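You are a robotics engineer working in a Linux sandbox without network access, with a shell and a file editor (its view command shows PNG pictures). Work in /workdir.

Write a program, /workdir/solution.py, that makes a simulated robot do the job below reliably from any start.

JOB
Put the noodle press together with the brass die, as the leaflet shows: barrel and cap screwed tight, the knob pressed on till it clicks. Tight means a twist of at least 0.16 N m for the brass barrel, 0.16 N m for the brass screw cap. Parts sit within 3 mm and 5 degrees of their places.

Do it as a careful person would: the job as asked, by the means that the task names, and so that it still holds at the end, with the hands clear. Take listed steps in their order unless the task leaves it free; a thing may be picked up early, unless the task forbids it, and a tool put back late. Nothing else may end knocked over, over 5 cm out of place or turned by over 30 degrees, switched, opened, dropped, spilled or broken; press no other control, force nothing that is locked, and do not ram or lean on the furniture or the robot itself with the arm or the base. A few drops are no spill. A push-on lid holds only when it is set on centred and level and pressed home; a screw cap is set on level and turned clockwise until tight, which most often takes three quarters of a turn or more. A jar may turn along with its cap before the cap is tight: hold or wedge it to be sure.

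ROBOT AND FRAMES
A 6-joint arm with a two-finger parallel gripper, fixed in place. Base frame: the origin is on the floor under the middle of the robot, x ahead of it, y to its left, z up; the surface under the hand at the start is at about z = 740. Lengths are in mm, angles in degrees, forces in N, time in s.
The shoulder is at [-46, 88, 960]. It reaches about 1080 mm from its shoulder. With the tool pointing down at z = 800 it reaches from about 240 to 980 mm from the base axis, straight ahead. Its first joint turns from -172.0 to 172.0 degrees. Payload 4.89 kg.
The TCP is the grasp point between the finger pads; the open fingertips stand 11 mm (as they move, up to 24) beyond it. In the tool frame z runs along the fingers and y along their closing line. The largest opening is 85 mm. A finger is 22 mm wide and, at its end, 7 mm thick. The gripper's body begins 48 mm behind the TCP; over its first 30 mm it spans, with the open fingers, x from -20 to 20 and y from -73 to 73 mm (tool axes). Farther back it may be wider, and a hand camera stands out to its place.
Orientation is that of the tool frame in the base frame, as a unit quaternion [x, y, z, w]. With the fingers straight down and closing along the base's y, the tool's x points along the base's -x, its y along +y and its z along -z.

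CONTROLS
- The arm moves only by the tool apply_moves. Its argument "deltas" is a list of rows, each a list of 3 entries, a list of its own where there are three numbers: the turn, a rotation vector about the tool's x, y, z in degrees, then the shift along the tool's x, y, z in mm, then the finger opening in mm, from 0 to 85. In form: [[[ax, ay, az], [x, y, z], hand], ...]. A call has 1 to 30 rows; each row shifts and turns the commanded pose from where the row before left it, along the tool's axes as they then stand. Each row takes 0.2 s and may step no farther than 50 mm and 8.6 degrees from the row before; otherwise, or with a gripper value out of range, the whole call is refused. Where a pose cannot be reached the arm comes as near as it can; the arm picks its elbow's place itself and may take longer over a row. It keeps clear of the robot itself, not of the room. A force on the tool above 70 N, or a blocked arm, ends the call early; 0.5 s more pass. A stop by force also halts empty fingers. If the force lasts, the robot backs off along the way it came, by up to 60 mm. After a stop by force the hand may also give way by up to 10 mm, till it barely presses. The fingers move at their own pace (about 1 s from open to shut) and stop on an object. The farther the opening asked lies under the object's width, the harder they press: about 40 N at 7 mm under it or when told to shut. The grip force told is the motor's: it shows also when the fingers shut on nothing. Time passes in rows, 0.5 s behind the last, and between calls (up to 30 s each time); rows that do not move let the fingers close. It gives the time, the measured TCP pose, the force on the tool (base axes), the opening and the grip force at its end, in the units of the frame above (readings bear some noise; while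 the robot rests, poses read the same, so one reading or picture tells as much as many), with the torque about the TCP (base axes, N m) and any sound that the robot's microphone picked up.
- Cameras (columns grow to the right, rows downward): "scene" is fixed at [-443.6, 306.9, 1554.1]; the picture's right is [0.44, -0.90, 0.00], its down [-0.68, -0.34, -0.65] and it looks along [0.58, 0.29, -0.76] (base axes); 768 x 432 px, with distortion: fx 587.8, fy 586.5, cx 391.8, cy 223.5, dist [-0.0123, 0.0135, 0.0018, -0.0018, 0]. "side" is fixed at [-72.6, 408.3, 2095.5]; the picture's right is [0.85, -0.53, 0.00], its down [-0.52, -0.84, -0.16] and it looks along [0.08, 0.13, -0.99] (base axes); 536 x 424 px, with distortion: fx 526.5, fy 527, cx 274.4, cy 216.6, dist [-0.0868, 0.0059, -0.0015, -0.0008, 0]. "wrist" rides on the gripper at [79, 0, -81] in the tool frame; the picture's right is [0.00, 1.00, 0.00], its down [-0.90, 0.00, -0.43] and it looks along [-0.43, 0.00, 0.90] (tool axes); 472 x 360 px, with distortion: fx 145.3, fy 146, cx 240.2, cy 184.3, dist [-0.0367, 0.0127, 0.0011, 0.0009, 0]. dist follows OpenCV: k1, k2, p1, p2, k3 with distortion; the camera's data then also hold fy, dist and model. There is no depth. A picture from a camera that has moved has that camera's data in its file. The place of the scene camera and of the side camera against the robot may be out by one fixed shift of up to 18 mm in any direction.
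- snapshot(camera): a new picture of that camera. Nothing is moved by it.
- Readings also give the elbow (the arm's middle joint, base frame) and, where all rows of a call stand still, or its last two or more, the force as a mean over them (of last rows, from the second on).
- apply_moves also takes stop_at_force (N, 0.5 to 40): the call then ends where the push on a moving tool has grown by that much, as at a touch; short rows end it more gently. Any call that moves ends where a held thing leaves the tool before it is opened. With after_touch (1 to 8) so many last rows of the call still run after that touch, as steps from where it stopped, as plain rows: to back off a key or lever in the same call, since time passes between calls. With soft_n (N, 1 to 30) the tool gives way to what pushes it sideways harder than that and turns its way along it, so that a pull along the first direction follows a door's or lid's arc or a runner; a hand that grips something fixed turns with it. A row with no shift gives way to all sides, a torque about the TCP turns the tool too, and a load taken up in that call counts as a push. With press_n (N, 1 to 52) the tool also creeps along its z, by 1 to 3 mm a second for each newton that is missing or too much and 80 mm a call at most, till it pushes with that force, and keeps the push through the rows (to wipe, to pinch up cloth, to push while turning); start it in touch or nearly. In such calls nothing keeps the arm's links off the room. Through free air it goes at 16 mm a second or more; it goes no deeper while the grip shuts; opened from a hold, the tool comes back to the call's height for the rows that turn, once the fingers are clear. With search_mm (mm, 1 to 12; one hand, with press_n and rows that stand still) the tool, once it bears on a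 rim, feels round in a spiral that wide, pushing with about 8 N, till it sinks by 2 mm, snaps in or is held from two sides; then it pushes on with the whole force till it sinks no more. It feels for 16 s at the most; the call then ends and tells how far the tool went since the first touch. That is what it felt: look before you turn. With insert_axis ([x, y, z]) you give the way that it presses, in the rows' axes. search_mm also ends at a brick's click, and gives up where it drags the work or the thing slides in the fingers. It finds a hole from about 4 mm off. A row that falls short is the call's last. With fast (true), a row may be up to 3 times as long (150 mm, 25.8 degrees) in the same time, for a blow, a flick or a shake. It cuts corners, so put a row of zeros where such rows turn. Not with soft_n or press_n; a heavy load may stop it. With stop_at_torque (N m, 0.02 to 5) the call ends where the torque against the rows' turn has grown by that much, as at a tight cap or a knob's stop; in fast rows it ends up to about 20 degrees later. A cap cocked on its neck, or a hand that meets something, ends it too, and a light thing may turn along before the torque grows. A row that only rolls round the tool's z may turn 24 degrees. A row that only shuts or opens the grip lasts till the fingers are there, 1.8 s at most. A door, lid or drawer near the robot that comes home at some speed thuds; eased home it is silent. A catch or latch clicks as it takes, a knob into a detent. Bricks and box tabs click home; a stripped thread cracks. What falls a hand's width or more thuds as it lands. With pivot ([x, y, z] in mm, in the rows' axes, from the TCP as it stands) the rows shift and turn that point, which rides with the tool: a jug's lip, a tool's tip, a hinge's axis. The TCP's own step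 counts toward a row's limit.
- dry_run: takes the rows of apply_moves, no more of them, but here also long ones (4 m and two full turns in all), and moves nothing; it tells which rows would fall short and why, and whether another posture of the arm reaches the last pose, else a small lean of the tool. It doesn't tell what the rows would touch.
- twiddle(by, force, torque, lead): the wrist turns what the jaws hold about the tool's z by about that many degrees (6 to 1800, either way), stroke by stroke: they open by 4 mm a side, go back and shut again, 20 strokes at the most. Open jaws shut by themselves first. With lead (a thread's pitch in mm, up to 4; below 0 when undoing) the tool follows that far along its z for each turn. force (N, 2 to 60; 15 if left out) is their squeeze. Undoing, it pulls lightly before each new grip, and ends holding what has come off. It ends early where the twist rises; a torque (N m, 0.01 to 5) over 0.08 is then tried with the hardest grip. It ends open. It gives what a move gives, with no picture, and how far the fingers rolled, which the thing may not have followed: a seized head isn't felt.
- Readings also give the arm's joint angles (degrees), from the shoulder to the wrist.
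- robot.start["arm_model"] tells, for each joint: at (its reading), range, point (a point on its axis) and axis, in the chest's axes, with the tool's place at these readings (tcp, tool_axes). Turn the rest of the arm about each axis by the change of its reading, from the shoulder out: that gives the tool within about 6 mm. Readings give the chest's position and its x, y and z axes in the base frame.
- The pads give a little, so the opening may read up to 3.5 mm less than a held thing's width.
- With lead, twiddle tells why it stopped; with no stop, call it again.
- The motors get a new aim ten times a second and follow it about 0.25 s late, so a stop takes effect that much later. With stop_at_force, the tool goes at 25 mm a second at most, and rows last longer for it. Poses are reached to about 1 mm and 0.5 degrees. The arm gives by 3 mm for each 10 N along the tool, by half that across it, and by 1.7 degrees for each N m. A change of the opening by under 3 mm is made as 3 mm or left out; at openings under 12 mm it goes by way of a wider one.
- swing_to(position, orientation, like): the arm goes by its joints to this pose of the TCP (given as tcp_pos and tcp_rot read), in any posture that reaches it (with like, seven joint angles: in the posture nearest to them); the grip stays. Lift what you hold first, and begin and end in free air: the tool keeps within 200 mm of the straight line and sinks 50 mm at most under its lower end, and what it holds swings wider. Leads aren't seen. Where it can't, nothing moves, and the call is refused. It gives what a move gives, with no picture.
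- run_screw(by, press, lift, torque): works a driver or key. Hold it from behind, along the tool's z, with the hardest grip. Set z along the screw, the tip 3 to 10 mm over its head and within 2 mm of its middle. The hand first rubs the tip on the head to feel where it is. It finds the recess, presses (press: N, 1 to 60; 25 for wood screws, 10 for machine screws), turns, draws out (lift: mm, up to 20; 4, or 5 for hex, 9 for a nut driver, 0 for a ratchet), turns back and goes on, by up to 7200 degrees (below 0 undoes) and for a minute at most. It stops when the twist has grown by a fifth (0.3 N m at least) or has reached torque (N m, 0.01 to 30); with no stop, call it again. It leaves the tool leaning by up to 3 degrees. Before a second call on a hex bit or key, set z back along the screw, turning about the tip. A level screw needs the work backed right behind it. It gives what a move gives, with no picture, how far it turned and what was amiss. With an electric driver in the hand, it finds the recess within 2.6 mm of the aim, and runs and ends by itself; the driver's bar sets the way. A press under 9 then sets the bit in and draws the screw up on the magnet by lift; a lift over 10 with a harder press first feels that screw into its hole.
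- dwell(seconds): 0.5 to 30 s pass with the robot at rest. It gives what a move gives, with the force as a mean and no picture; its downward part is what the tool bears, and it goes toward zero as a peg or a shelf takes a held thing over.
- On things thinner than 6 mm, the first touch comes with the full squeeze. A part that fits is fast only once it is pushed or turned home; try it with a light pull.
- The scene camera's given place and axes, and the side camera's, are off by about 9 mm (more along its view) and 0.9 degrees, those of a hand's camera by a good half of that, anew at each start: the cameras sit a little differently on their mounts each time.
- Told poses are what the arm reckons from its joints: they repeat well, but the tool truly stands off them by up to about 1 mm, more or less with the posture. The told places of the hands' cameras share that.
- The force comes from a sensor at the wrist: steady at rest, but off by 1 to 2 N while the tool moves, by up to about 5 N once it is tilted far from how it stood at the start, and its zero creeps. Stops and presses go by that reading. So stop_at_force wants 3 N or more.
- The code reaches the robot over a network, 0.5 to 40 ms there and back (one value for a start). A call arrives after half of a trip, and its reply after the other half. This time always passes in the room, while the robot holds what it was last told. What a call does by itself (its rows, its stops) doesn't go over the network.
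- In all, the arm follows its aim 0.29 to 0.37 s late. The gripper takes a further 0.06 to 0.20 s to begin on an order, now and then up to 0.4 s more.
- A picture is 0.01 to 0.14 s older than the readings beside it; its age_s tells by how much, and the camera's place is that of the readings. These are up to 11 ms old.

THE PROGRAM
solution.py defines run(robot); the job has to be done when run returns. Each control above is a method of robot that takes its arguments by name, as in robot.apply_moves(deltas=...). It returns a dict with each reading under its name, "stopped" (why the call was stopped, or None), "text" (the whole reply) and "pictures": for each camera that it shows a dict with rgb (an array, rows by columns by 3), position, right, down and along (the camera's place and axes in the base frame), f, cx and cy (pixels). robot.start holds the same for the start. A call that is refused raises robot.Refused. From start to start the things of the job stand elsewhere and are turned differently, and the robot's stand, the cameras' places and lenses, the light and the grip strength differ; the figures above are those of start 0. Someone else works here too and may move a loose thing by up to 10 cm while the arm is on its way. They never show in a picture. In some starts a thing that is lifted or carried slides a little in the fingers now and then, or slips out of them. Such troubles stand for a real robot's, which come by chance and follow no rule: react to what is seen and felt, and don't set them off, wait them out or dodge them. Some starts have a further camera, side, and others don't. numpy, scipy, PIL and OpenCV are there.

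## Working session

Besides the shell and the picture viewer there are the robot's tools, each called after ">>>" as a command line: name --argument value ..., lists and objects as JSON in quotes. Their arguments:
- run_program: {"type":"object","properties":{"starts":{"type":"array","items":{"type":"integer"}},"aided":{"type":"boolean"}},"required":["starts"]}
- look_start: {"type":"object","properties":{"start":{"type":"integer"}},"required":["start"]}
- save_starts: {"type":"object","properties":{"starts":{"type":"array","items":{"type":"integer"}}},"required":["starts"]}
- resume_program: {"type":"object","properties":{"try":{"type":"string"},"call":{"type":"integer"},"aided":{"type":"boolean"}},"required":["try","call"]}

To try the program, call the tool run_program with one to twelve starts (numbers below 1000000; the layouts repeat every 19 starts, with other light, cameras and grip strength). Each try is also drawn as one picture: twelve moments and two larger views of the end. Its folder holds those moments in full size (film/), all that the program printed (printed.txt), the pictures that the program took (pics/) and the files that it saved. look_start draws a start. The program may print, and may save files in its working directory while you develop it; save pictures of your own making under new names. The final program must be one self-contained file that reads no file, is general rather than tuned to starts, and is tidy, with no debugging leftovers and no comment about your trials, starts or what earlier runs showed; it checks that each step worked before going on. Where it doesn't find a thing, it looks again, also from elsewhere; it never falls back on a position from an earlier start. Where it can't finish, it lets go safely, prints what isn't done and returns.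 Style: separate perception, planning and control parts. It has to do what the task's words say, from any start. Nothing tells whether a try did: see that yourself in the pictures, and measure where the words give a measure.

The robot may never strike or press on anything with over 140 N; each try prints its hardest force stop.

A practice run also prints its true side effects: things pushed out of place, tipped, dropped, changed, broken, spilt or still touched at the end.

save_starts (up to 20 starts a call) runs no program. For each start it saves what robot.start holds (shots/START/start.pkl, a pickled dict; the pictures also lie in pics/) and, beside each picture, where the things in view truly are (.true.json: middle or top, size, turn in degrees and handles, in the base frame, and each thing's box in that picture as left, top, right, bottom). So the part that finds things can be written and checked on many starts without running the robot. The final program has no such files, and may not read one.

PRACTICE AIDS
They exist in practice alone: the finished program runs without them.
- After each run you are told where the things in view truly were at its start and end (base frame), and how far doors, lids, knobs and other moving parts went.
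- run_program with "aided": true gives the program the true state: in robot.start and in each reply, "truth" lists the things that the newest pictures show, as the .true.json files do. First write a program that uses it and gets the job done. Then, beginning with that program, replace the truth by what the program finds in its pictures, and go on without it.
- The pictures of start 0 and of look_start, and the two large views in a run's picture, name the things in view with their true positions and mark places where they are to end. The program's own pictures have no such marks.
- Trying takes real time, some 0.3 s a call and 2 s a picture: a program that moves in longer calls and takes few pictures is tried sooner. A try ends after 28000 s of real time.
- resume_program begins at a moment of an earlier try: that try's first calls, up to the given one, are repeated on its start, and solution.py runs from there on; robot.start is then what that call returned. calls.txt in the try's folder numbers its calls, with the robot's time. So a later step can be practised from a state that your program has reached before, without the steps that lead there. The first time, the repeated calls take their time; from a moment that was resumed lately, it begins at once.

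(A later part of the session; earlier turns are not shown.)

>>> run_program --starts '[146,147,148,149,150,151,152,153,154,155,156,157]'

```text
start 146: the program ran to its end; ended at 499 s after 170 calls; force stops 0; side effects: none; picture: runs/041_start146/film.png
truly, at the start (base frame, mm): press stand middle [-2.0, 738.0, 781.0], turned -68.0 degrees; brass noodle die middle [-177.0, 827.0, 745.0], turned 68.0 degrees; plunger middle [174.0, 661.0, 794.0], turned 119.0 degrees; brass barrel middle [-10.0, 560.0, 768.0], turned 149.0 degrees; brass screw cap middle [172.0, 833.0, 747.0], turned -9.0 degrees; red knob middle [-154.0, 568.0, 755.0], turned -28.0 degrees; long green strip middle [318.0, 690.0, 764.0], turned 90.0 degrees; long green strip middle [354.0, 690.0, 764.0], turned 90.0 degrees; long green strip middle [390.0, 690.0, 764.0], turned 90.0 degrees; slotted pan middle [550.0, 690.0, 754.0], turned 0.0 degrees
truly, at the end (base frame, mm): press stand middle [-2.0, 738.0, 781.0], turned -72.0 degrees; brass noodle die middle [-2.0, 737.0, 823.0], turned -18.0 degrees; plunger middle [-2.0, 738.0, 882.0], turned 127.0 degrees; brass barrel middle [-2.0, 738.0, 856.0], turned -144.0 degrees; brass screw cap middle [-2.0, 738.0, 892.0], turned -36.0 degrees; red knob middle [-2.0, 738.0, 939.0], turned -41.0 degrees; noodle press leaflet middle [-7.0, 1010.0, 873.0], turned -6.0 degrees; steel ribbon die middle [-220.0, 695.0, 745.0], turned 0.0 degrees; long green strip middle [318.0, 690.0, 764.0], turned 90.0 degrees
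The noodle press is put together.

start 147: the program ran to its end; ended at 545 s after 198 calls; force stops 0; side effects: none; picture: runs/041_start147/film.png
truly, at the start (base frame, mm): press stand middle [437.0, 480.0, 781.0], turned -30.0 degrees; brass noodle die middle [233.0, 554.0, 745.0], turned 116.0 degrees; plunger middle [399.0, 282.0, 794.0], turned -97.0 degrees; brass barrel middle [381.0, 649.0, 768.0], turned -101.0 degrees; brass screw cap middle [549.0, 353.0, 747.0], turned 49.0 degrees; red knob middle [280.0, 417.0, 755.0], turned 11.0 degrees; steel ribbon die middle [300.0, 612.0, 745.0], turned -45.0 degrees; dough trough middle [251.0, 902.0, 775.0], turned -43.0 degrees
truly, at the end (base frame, mm): press stand middle [437.0, 480.0, 781.0], turned -36.0 degrees; brass noodle die middle [438.0, 480.0, 823.0], turned 92.0 degrees; plunger middle [438.0, 480.0, 882.0], turned -86.0 degrees; brass barrel middle [437.0, 480.0, 856.0], turned -83.0 degrees; brass screw cap middle [437.0, 480.0, 892.0], turned 66.0 degrees; red knob middle [438.0, 480.0, 939.0], turned 4.0 degrees; noodle press leaflet middle [699.0, 578.0, 873.0], turned -41.0 degrees; steel ribbon die middle [300.0, 612.0, 745.0], turned -45.0 degrees
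The noodle press is put together.

start 148: the program ran to its end; ended at 540 s after 185 calls; force stops 0; side effects: none; picture: runs/041_start148/film.png
truly, at the start (base frame, mm): press stand middle [-18.0, 691.0, 781.0], turned 160.0 degrees; brass noodle die middle [-149.0, 714.0, 745.0], turned 170.0 degrees; plunger middle [133.0, 769.0, 794.0], turned 142.0 degrees; brass barrel middle [195.0, 640.0, 768.0], turned -78.0 degrees; brass screw cap middle [241.0, 753.0, 747.0], turned 85.0 degrees; red knob middle [272.0, 600.0, 755.0], turned 177.0 degrees; long green strip middle [368.0, 640.0, 764.0], turned 90.0 degrees
truly, at the end (base frame, mm): press stand middle [-18.0, 690.0, 781.0], turned 155.0 degrees; brass noodle die middle [-18.0, 690.0, 823.0], turned 145.0 degrees; plunger middle [-18.0, 691.0, 882.0], turned 148.0 degrees; brass barrel middle [-18.0, 690.0, 856.0], turned 74.0 degrees; brass screw cap middle [-18.0, 690.0, 892.0], turned 105.0 degrees; red knob middle [-18.0, 691.0, 939.0], turned -157.0 degrees; noodle press leaflet middle [81.0, 937.0, 873.0], turned 7.0 degrees; steel ribbon die middle [-170.0, 645.0, 745.0], turned 0.0 degrees
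The noodle press is put together.

start 149: the program ran to its end; ended at 567 s after 207 calls; force stops 0; side effects: none; picture: runs/041_start149/film.png
truly, at the start (base frame, mm): press stand middle [98.0, 664.0, 781.0], turned -158.0 degrees; brass noodle die middle [-129.0, 861.0, 745.0], turned -164.0 degrees; plunger middle [275.0, 762.0, 794.0], turned -54.0 degrees; brass barrel middle [58.0, 822.0, 768.0], turned -93.0 degrees; brass screw cap middle [165.0, 800.0, 747.0], turned 88.0 degrees; red knob middle [328.0, 690.0, 755.0], turned 158.0 degrees; steel ribbon die middle [-120.0, 695.0, 745.0], turned 0.0 degrees
truly, at the end (base frame, mm): press stand middle [98.0, 664.0, 781.0], turned -163.0 degrees; brass noodle die middle [98.0, 664.0, 823.0], turned 82.0 degrees; plunger middle [98.0, 664.0, 882.0], turned -50.0 degrees; brass barrel middle [98.0, 664.0, 856.0], turned -2.0 degrees; brass screw cap middle [98.0, 664.0, 892.0], turned 91.0 degrees; red knob middle [98.0, 664.0, 939.0], turned 175.0 degrees; steel ribbon die middle [-120.0, 695.0, 745.0], turned 0.0 degrees; noodle press leaflet middle [183.0, 991.0, 873.0], turned -8.0 degrees; long green strip middle [418.0, 690.0, 764.0], turned 90.0 degrees
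The noodle press is put together.

start 150: the program ran to its end; ended at 554 s after 193 calls; force stops 0; side effects: none; picture: runs/041_start150/film.png
truly, at the start (base frame, mm): press stand middle [193.0, 678.0, 781.0], turned 96.0 degrees; brass noodle die middle [-15.0, 719.0, 745.0], turned 95.0 degrees; plunger middle [38.0, 455.0, 794.0], turned 123.0 degrees; brass barrel middle [-148.0, 757.0, 768.0], turned 87.0 degrees; brass screw cap middle [127.0, 469.0, 747.0], turned 150.0 degrees; red knob middle [361.0, 644.0, 755.0], turned 95.0 degrees; steel ribbon die middle [-120.0, 645.0, 745.0], turned 0.0 degrees
truly, at the end (base frame, mm): press stand middle [194.0, 679.0, 781.0], turned 90.0 degrees; brass noodle die middle [194.0, 678.0, 823.0], turned 117.0 degrees; plunger middle [194.0, 679.0, 882.0], turned 110.0 degrees; brass barrel middle [194.0, 679.0, 856.0], turned -50.0 degrees; brass screw cap middle [194.0, 679.0, 892.0], turned 153.0 degrees; red knob middle [194.0, 679.0, 939.0], turned 139.0 degrees; noodle press leaflet middle [124.0, 927.0, 873.0], turned -10.0 degrees; long green strip middle [418.0, 640.0, 764.0], turned 90.0 degrees; long green strip middle [454.0, 640.0, 764.0], turned 90.0 degrees; long green strip middle [490.0, 640.0, 764.0], turned 90.0 degrees
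Trying again: the brass die is not where it was seen.
The noodle press is put together.

start 151: the program ran to its end; ended at 582 s after 204 calls; force stops 0; side effects: none; picture: runs/041_start151/film.png
truly, at the start (base frame, mm): press stand middle [617.0, 130.0, 781.0], turned -74.0 degrees; brass noodle die middle [563.0, 293.0, 745.0], turned -173.0 degrees; plunger middle [727.0, -23.0, 794.0], turned -33.0 degrees; brass barrel middle [772.0, 228.0, 768.0], turned 131.0 degrees; brass screw cap middle [759.0, 96.0, 747.0], turned -44.0 degrees; red knob middle [587.0, -11.0, 755.0], turned -130.0 degrees; long green strip middle [690.0, -218.0, 764.0], turned 0.0 degrees; long green strip middle [690.0, -254.0, 764.0], turned 0.0 degrees; long green strip middle [690.0, -290.0, 764.0], turned 0.0 degrees
truly, at the end (base frame, mm): press stand middle [616.0, 130.0, 781.0], turned -78.0 degrees; brass noodle die middle [616.0, 130.0, 823.0], turned 167.0 degrees; plunger middle [617.0, 130.0, 882.0], turned -18.0 degrees; brass barrel middle [616.0, 130.0, 856.0], turned 162.0 degrees; brass screw cap middle [616.0, 130.0, 892.0], turned -46.0 degrees; red knob middle [617.0, 130.0, 939.0], turned -114.0 degrees; steel ribbon die middle [695.0, 320.0, 745.0], turned -90.0 degrees; noodle press leaflet middle [964.0, 117.0, 873.0], turned -87.0 degrees
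Trying again: the plunger slid in the fingers.
The noodle press is put together.

start 152: the program ran to its end; ended at 502 s after 170 calls; force stops 0; side effects: none; picture: runs/041_start152/film.png
truly, at the start (base frame, mm): press stand middle [8.0, 659.0, 781.0], turned 98.0 degrees; brass noodle die middle [-111.0, 538.0, 745.0], turned 77.0 degrees; plunger middle [154.0, 582.0, 794.0], turned 55.0 degrees; brass barrel middle [-186.0, 743.0, 768.0], turned -98.0 degrees; brass screw cap middle [18.0, 487.0, 747.0], turned 57.0 degrees; red knob middle [282.0, 558.0, 755.0], turned -11.0 degrees; steel ribbon die middle [-170.0, 645.0, 745.0], turned 0.0 degrees
truly, at the end (base frame, mm): press stand middle [8.0, 659.0, 781.0], turned 89.0 degrees; brass noodle die middle [8.0, 659.0, 823.0], turned 61.0 degrees; plunger middle [9.0, 660.0, 882.0], turned 64.0 degrees; brass barrel middle [8.0, 659.0, 856.0], turned 11.0 degrees; brass screw cap middle [8.0, 659.0, 892.0], turned 62.0 degrees; red knob middle [9.0, 660.0, 939.0], turned 23.0 degrees; noodle press leaflet middle [112.0, 891.0, 873.0], turned -2.0 degrees; steel ribbon die middle [-170.0, 645.0, 745.0], turned 0.0 degrees
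The noodle press is put together.

start 153: the program ran to its end; ended at 536 s after 186 calls; force stops 0; side effects: none; picture: runs/041_start153/film.png
truly, at the start (base frame, mm): press stand middle [-7.0, 781.0, 781.0], turned 12.0 degrees; brass noodle die middle [126.0, 673.0, 745.0], turned -88.0 degrees; plunger middle [297.0, 678.0, 794.0], turned 6.0 degrees; brass barrel middle [-78.0, 572.0, 768.0], turned -103.0 degrees; brass screw cap middle [130.0, 582.0, 747.0], turned -56.0 degrees; red knob middle [320.0, 830.0, 755.0], turned -144.0 degrees
truly, at the end (base frame, mm): press stand middle [-8.0, 781.0, 781.0], turned 9.0 degrees; brass noodle die middle [-8.0, 781.0, 823.0], turned -79.0 degrees; plunger middle [-8.0, 781.0, 882.0], turned 26.0 degrees; brass barrel middle [-8.0, 781.0, 856.0], turned 70.0 degrees; brass screw cap middle [-8.0, 781.0, 892.0], turned -39.0 degrees; red knob middle [-8.0, 781.0, 939.0], turned 147.0 degrees; noodle press leaflet middle [44.0, 1051.0, 873.0], turned -6.0 degrees; steel ribbon die middle [-170.0, 745.0, 745.0], turned 0.0 degrees
The noodle press is put together.

start 154: the program ran to its end; ended at 704 s after 280 calls; force stops 0; side effects: none; picture: runs/041_start154/film.png
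truly, at the start (base frame, mm): press stand middle [522.0, 543.0, 781.0], turned -152.0 degrees; brass noodle die middle [502.0, 869.0, 745.0], turned -8.0 degrees; plunger middle [728.0, 470.0, 794.0], turned 45.0 degrees; brass barrel middle [556.0, 707.0, 777.0], turned -29.0 degrees; brass screw cap middle [375.0, 649.0, 747.0], turned -54.0 degrees; red knob middle [591.0, 382.0, 755.0], turned -178.0 degrees
truly, at the end (base frame, mm): press stand middle [513.0, 611.0, 781.0], turned -134.0 degrees; brass noodle die middle [514.0, 611.0, 823.0], turned 29.0 degrees; plunger middle [514.0, 611.0, 882.0], turned 65.0 degrees; brass barrel middle [513.0, 611.0, 856.0], turned -10.0 degrees; brass screw cap middle [513.0, 611.0, 892.0], turned -35.0 degrees; red knob middle [514.0, 611.0, 939.0], turned -159.0 degrees; steel ribbon die middle [407.0, 718.0, 745.0], turned -45.0 degrees; noodle press leaflet middle [786.0, 746.0, 873.0], turned -56.0 degrees
Trying again: the brass die slipped out of the fingers.
Trying again: the brass die slipped out of the fingers.
Trying again: the brass die slipped out of the fingers.
Trying again: the brass die slid in the fingers.
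Trying again: the plunger slipped out of the fingers.
The noodle press is put together.

start 155: the program ran to its end; ended at 526 s after 189 calls; force stops 0; side effects: none; picture: runs/041_start155/film.png
truly, at the start (base frame, mm): press stand middle [823.0, 182.0, 781.0], turned -2.0 degrees; brass noodle die middle [621.0, 255.0, 745.0], turned 171.0 degrees; plunger middle [711.0, 3.0, 794.0], turned -171.0 degrees; brass barrel middle [699.0, 245.0, 777.0], turned -15.0 degrees; brass screw cap middle [886.0, 36.0, 747.0], turned -155.0 degrees; red knob middle [958.0, 120.0, 755.0], turned -40.0 degrees; dough trough middle [390.0, 315.0, 775.0], turned 2.0 degrees; steel ribbon die middle [630.0, 145.0, 745.0], turned 0.0 degrees
truly, at the end (base frame, mm): press stand middle [822.0, 182.0, 781.0], turned -9.0 degrees; brass noodle die middle [822.0, 182.0, 823.0], turned -83.0 degrees; plunger middle [822.0, 182.0, 882.0], turned -162.0 degrees; brass barrel middle [822.0, 182.0, 856.0], turned -22.0 degrees; brass screw cap middle [822.0, 182.0, 892.0], turned -143.0 degrees; red knob middle [822.0, 182.0, 939.0], turned 53.0 degrees; noodle press leaflet middle [844.0, 439.0, 873.0], turned -9.0 degrees; steel ribbon die middle [630.0, 145.0, 745.0], turned 0.0 degrees
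Trying again: the brass die slipped out of the fingers.
Trying again: the brass die slipped out of the fingers.
The noodle press is put together.

start 156: the program ran to its end; ended at 546 s after 193 calls; force stops 0; side effects: none; picture: runs/041_start156/film.png
truly, at the start (base frame, mm): press stand middle [7.0, 769.0, 781.0], turned 5.0 degrees; brass noodle die middle [-147.0, 670.0, 745.0], turned -30.0 degrees; plunger middle [186.0, 770.0, 794.0], turned -179.0 degrees; brass barrel middle [-191.0, 830.0, 768.0], turned -156.0 degrees; brass screw cap middle [170.0, 686.0, 747.0], turned 151.0 degrees; red knob middle [245.0, 732.0, 755.0], turned 89.0 degrees; long green strip middle [368.0, 740.0, 764.0], turned 90.0 degrees
truly, at the end (base frame, mm): press stand middle [6.0, 769.0, 781.0], turned -1.0 degrees; brass noodle die middle [7.0, 769.0, 823.0], turned -34.0 degrees; plunger middle [6.0, 770.0, 882.0], turned -173.0 degrees; brass barrel middle [6.0, 769.0, 856.0], turned 66.0 degrees; brass screw cap middle [6.0, 769.0, 892.0], turned 167.0 degrees; red knob middle [6.0, 770.0, 939.0], turned 108.0 degrees; noodle press leaflet middle [-12.0, 1026.0, 873.0], turned 3.0 degrees; steel ribbon die middle [-170.0, 745.0, 745.0], turned 0.0 degrees
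Trying again: the brass die is not where it was seen.
The noodle press is put together.

start 157: the program ran to its end; ended at 624 s after 233 calls; force stops 0; side effects: none; picture: runs/041_start157/film.png
truly, at the start (base frame, mm): press stand middle [47.0, 783.0, 781.0], turned 7.0 degrees; brass noodle die middle [-132.0, 890.0, 745.0], turned -90.0 degrees; plunger middle [66.0, 595.0, 794.0], turned -150.0 degrees; brass barrel middle [-94.0, 661.0, 768.0], turned 129.0 degrees; brass screw cap middle [268.0, 852.0, 747.0], turned 119.0 degrees; red knob middle [168.0, 686.0, 755.0], turned -116.0 degrees
truly, at the end (base frame, mm): press stand middle [46.0, 783.0, 781.0], turned 2.0 degrees; brass noodle die middle [47.0, 784.0, 823.0], turned 131.0 degrees; plunger middle [46.0, 784.0, 882.0], turned 145.0 degrees; brass barrel middle [46.0, 783.0, 856.0], turned -35.0 degrees; brass screw cap middle [46.0, 783.0, 892.0], turned -154.0 degrees; red knob middle [46.0, 784.0, 939.0], turned -81.0 degrees; noodle press leaflet middle [48.0, 1057.0, 873.0], turned -3.0 degrees; steel ribbon die middle [-120.0, 745.0, 745.0], turned 0.0 degrees
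Trying again: the plunger slipped out of the fingers.
The noodle press is put together.
```

View /workdir/runs/041_start154/film.png

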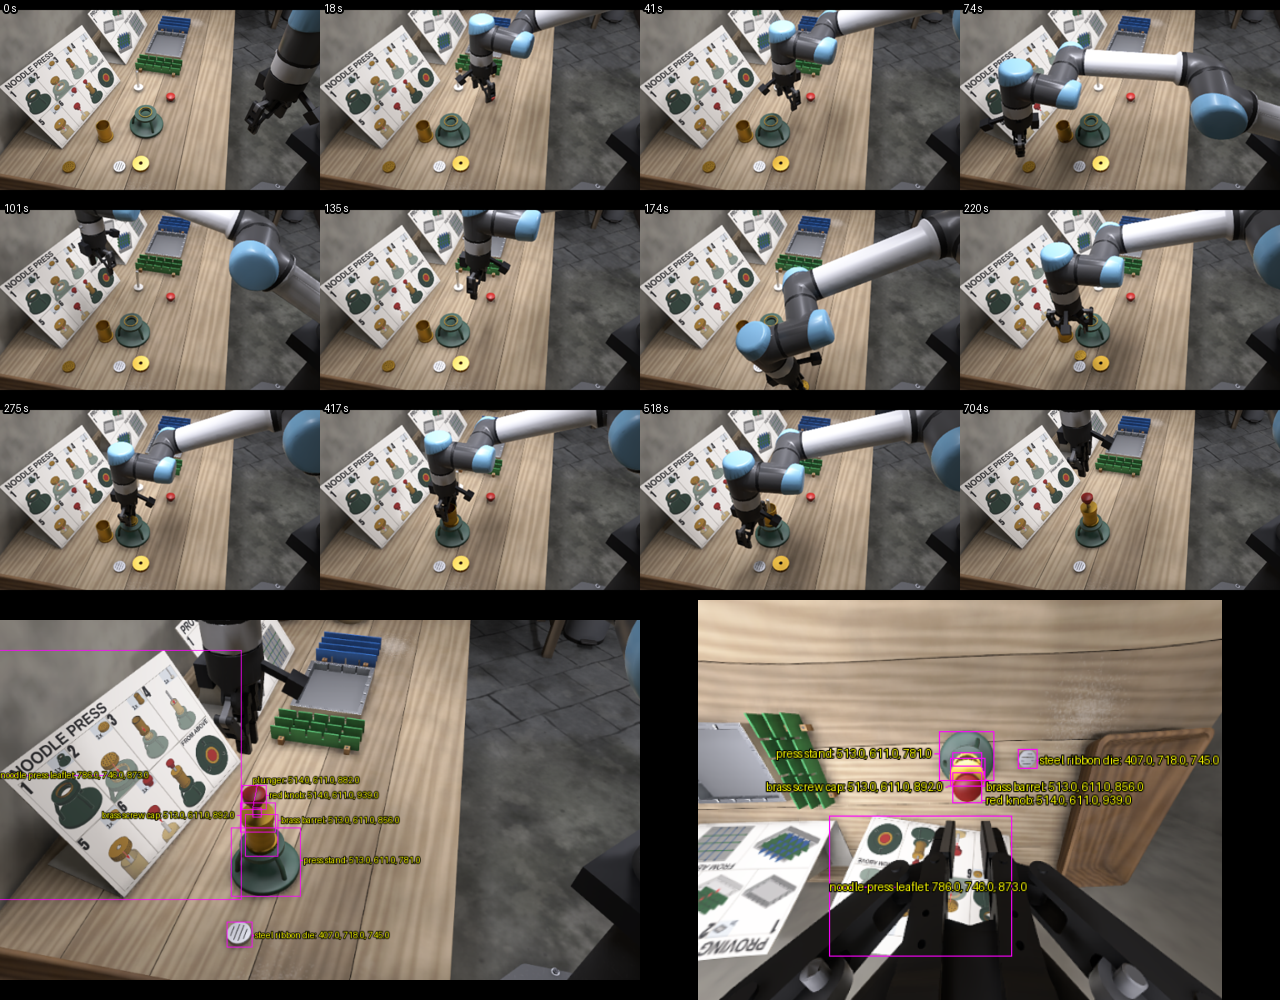

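```bash
cd /workdir && ls runs/041_start154 runs/041_start154/film; ls runs/041_start154/pics | grep png | head -30 | tr '\n' ' '; head -45 runs/041_start154/calls.txt | tr '\n' ';'; cat src/*.py | cmp - solution.py && echo "solution.py = final build"
```

```text
runs/041_start154:
calls.txt
film
film.png
pics
printed.txt
solution.py

runs/041_start154/film:
00_0s.png
01_18s.png
02_41s.png
03_74s.png
04_101s.png
05_135s.png
06_174s.png
07_220s.png
08_275s.png
09_417s.png
10_518s.png
11_704s.png
000_scene.png 000_side.png 000_wrist.png 001_scene.png 002_side.png 003_wrist.png 008_wrist.png 009_wrist.png 012_wrist.png 014_wrist.png 017_wrist.png 018_scene.png 019_side.png 020_wrist.png 026_wrist.png 027_wrist.png 030_wrist.png 032_wrist.png 035_wrist.png 037_wrist.png 040_wrist.png 046_wrist.png 050_wrist.png 054_wrist.png 062_wrist.png 064_wrist.png 067_wrist.png 071_wrist.png 075_wrist.png 078_wrist.png 1 0.0 s snapshot;2 0.1 s snapshot;3 0.2 s snapshot;4 1.4 s apply_moves;5 6.1 s apply_moves;6 8.0 s apply_moves;7 8.1 s snapshot;8 8.1 s snapshot;9 11.9 s apply_moves;10 11.9 s snapshot;11 15.6 s apply_moves;12 15.7 s snapshot;13 18.2 s apply_moves;14 18.2 s snapshot;15 18.3 s snapshot;16 18.4 s snapshot;17 18.4 s snapshot;18 20.9 s apply_moves;19 27.6 s apply_moves;20 28.6 s apply_moves;21 30.4 s apply_moves;22 30.5 s snapshot;23 30.5 s snapshot;24 34.3 s apply_moves;25 34.3 s snapshot;26 38.1 s apply_moves;27 38.1 s snapshot;28 40.7 s apply_moves;29 40.7 s snapshot;30 45.4 s apply_moves;31 45.4 s snapshot;32 50.2 s apply_moves;33 50.2 s snapshot;34 62.1 s apply_moves;35 68.9 s apply_moves;36 70.8 s apply_moves;37 70.8 s snapshot;38 74.5 s apply_moves;39 76.6 s apply_moves;40 76.6 s snapshot;41 78.9 s apply_moves;42 80.4 s apply_moves;43 80.4 s snapshot;44 81.7 s apply_moves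;45 82.5 s apply_moves;solution.py = final build
```

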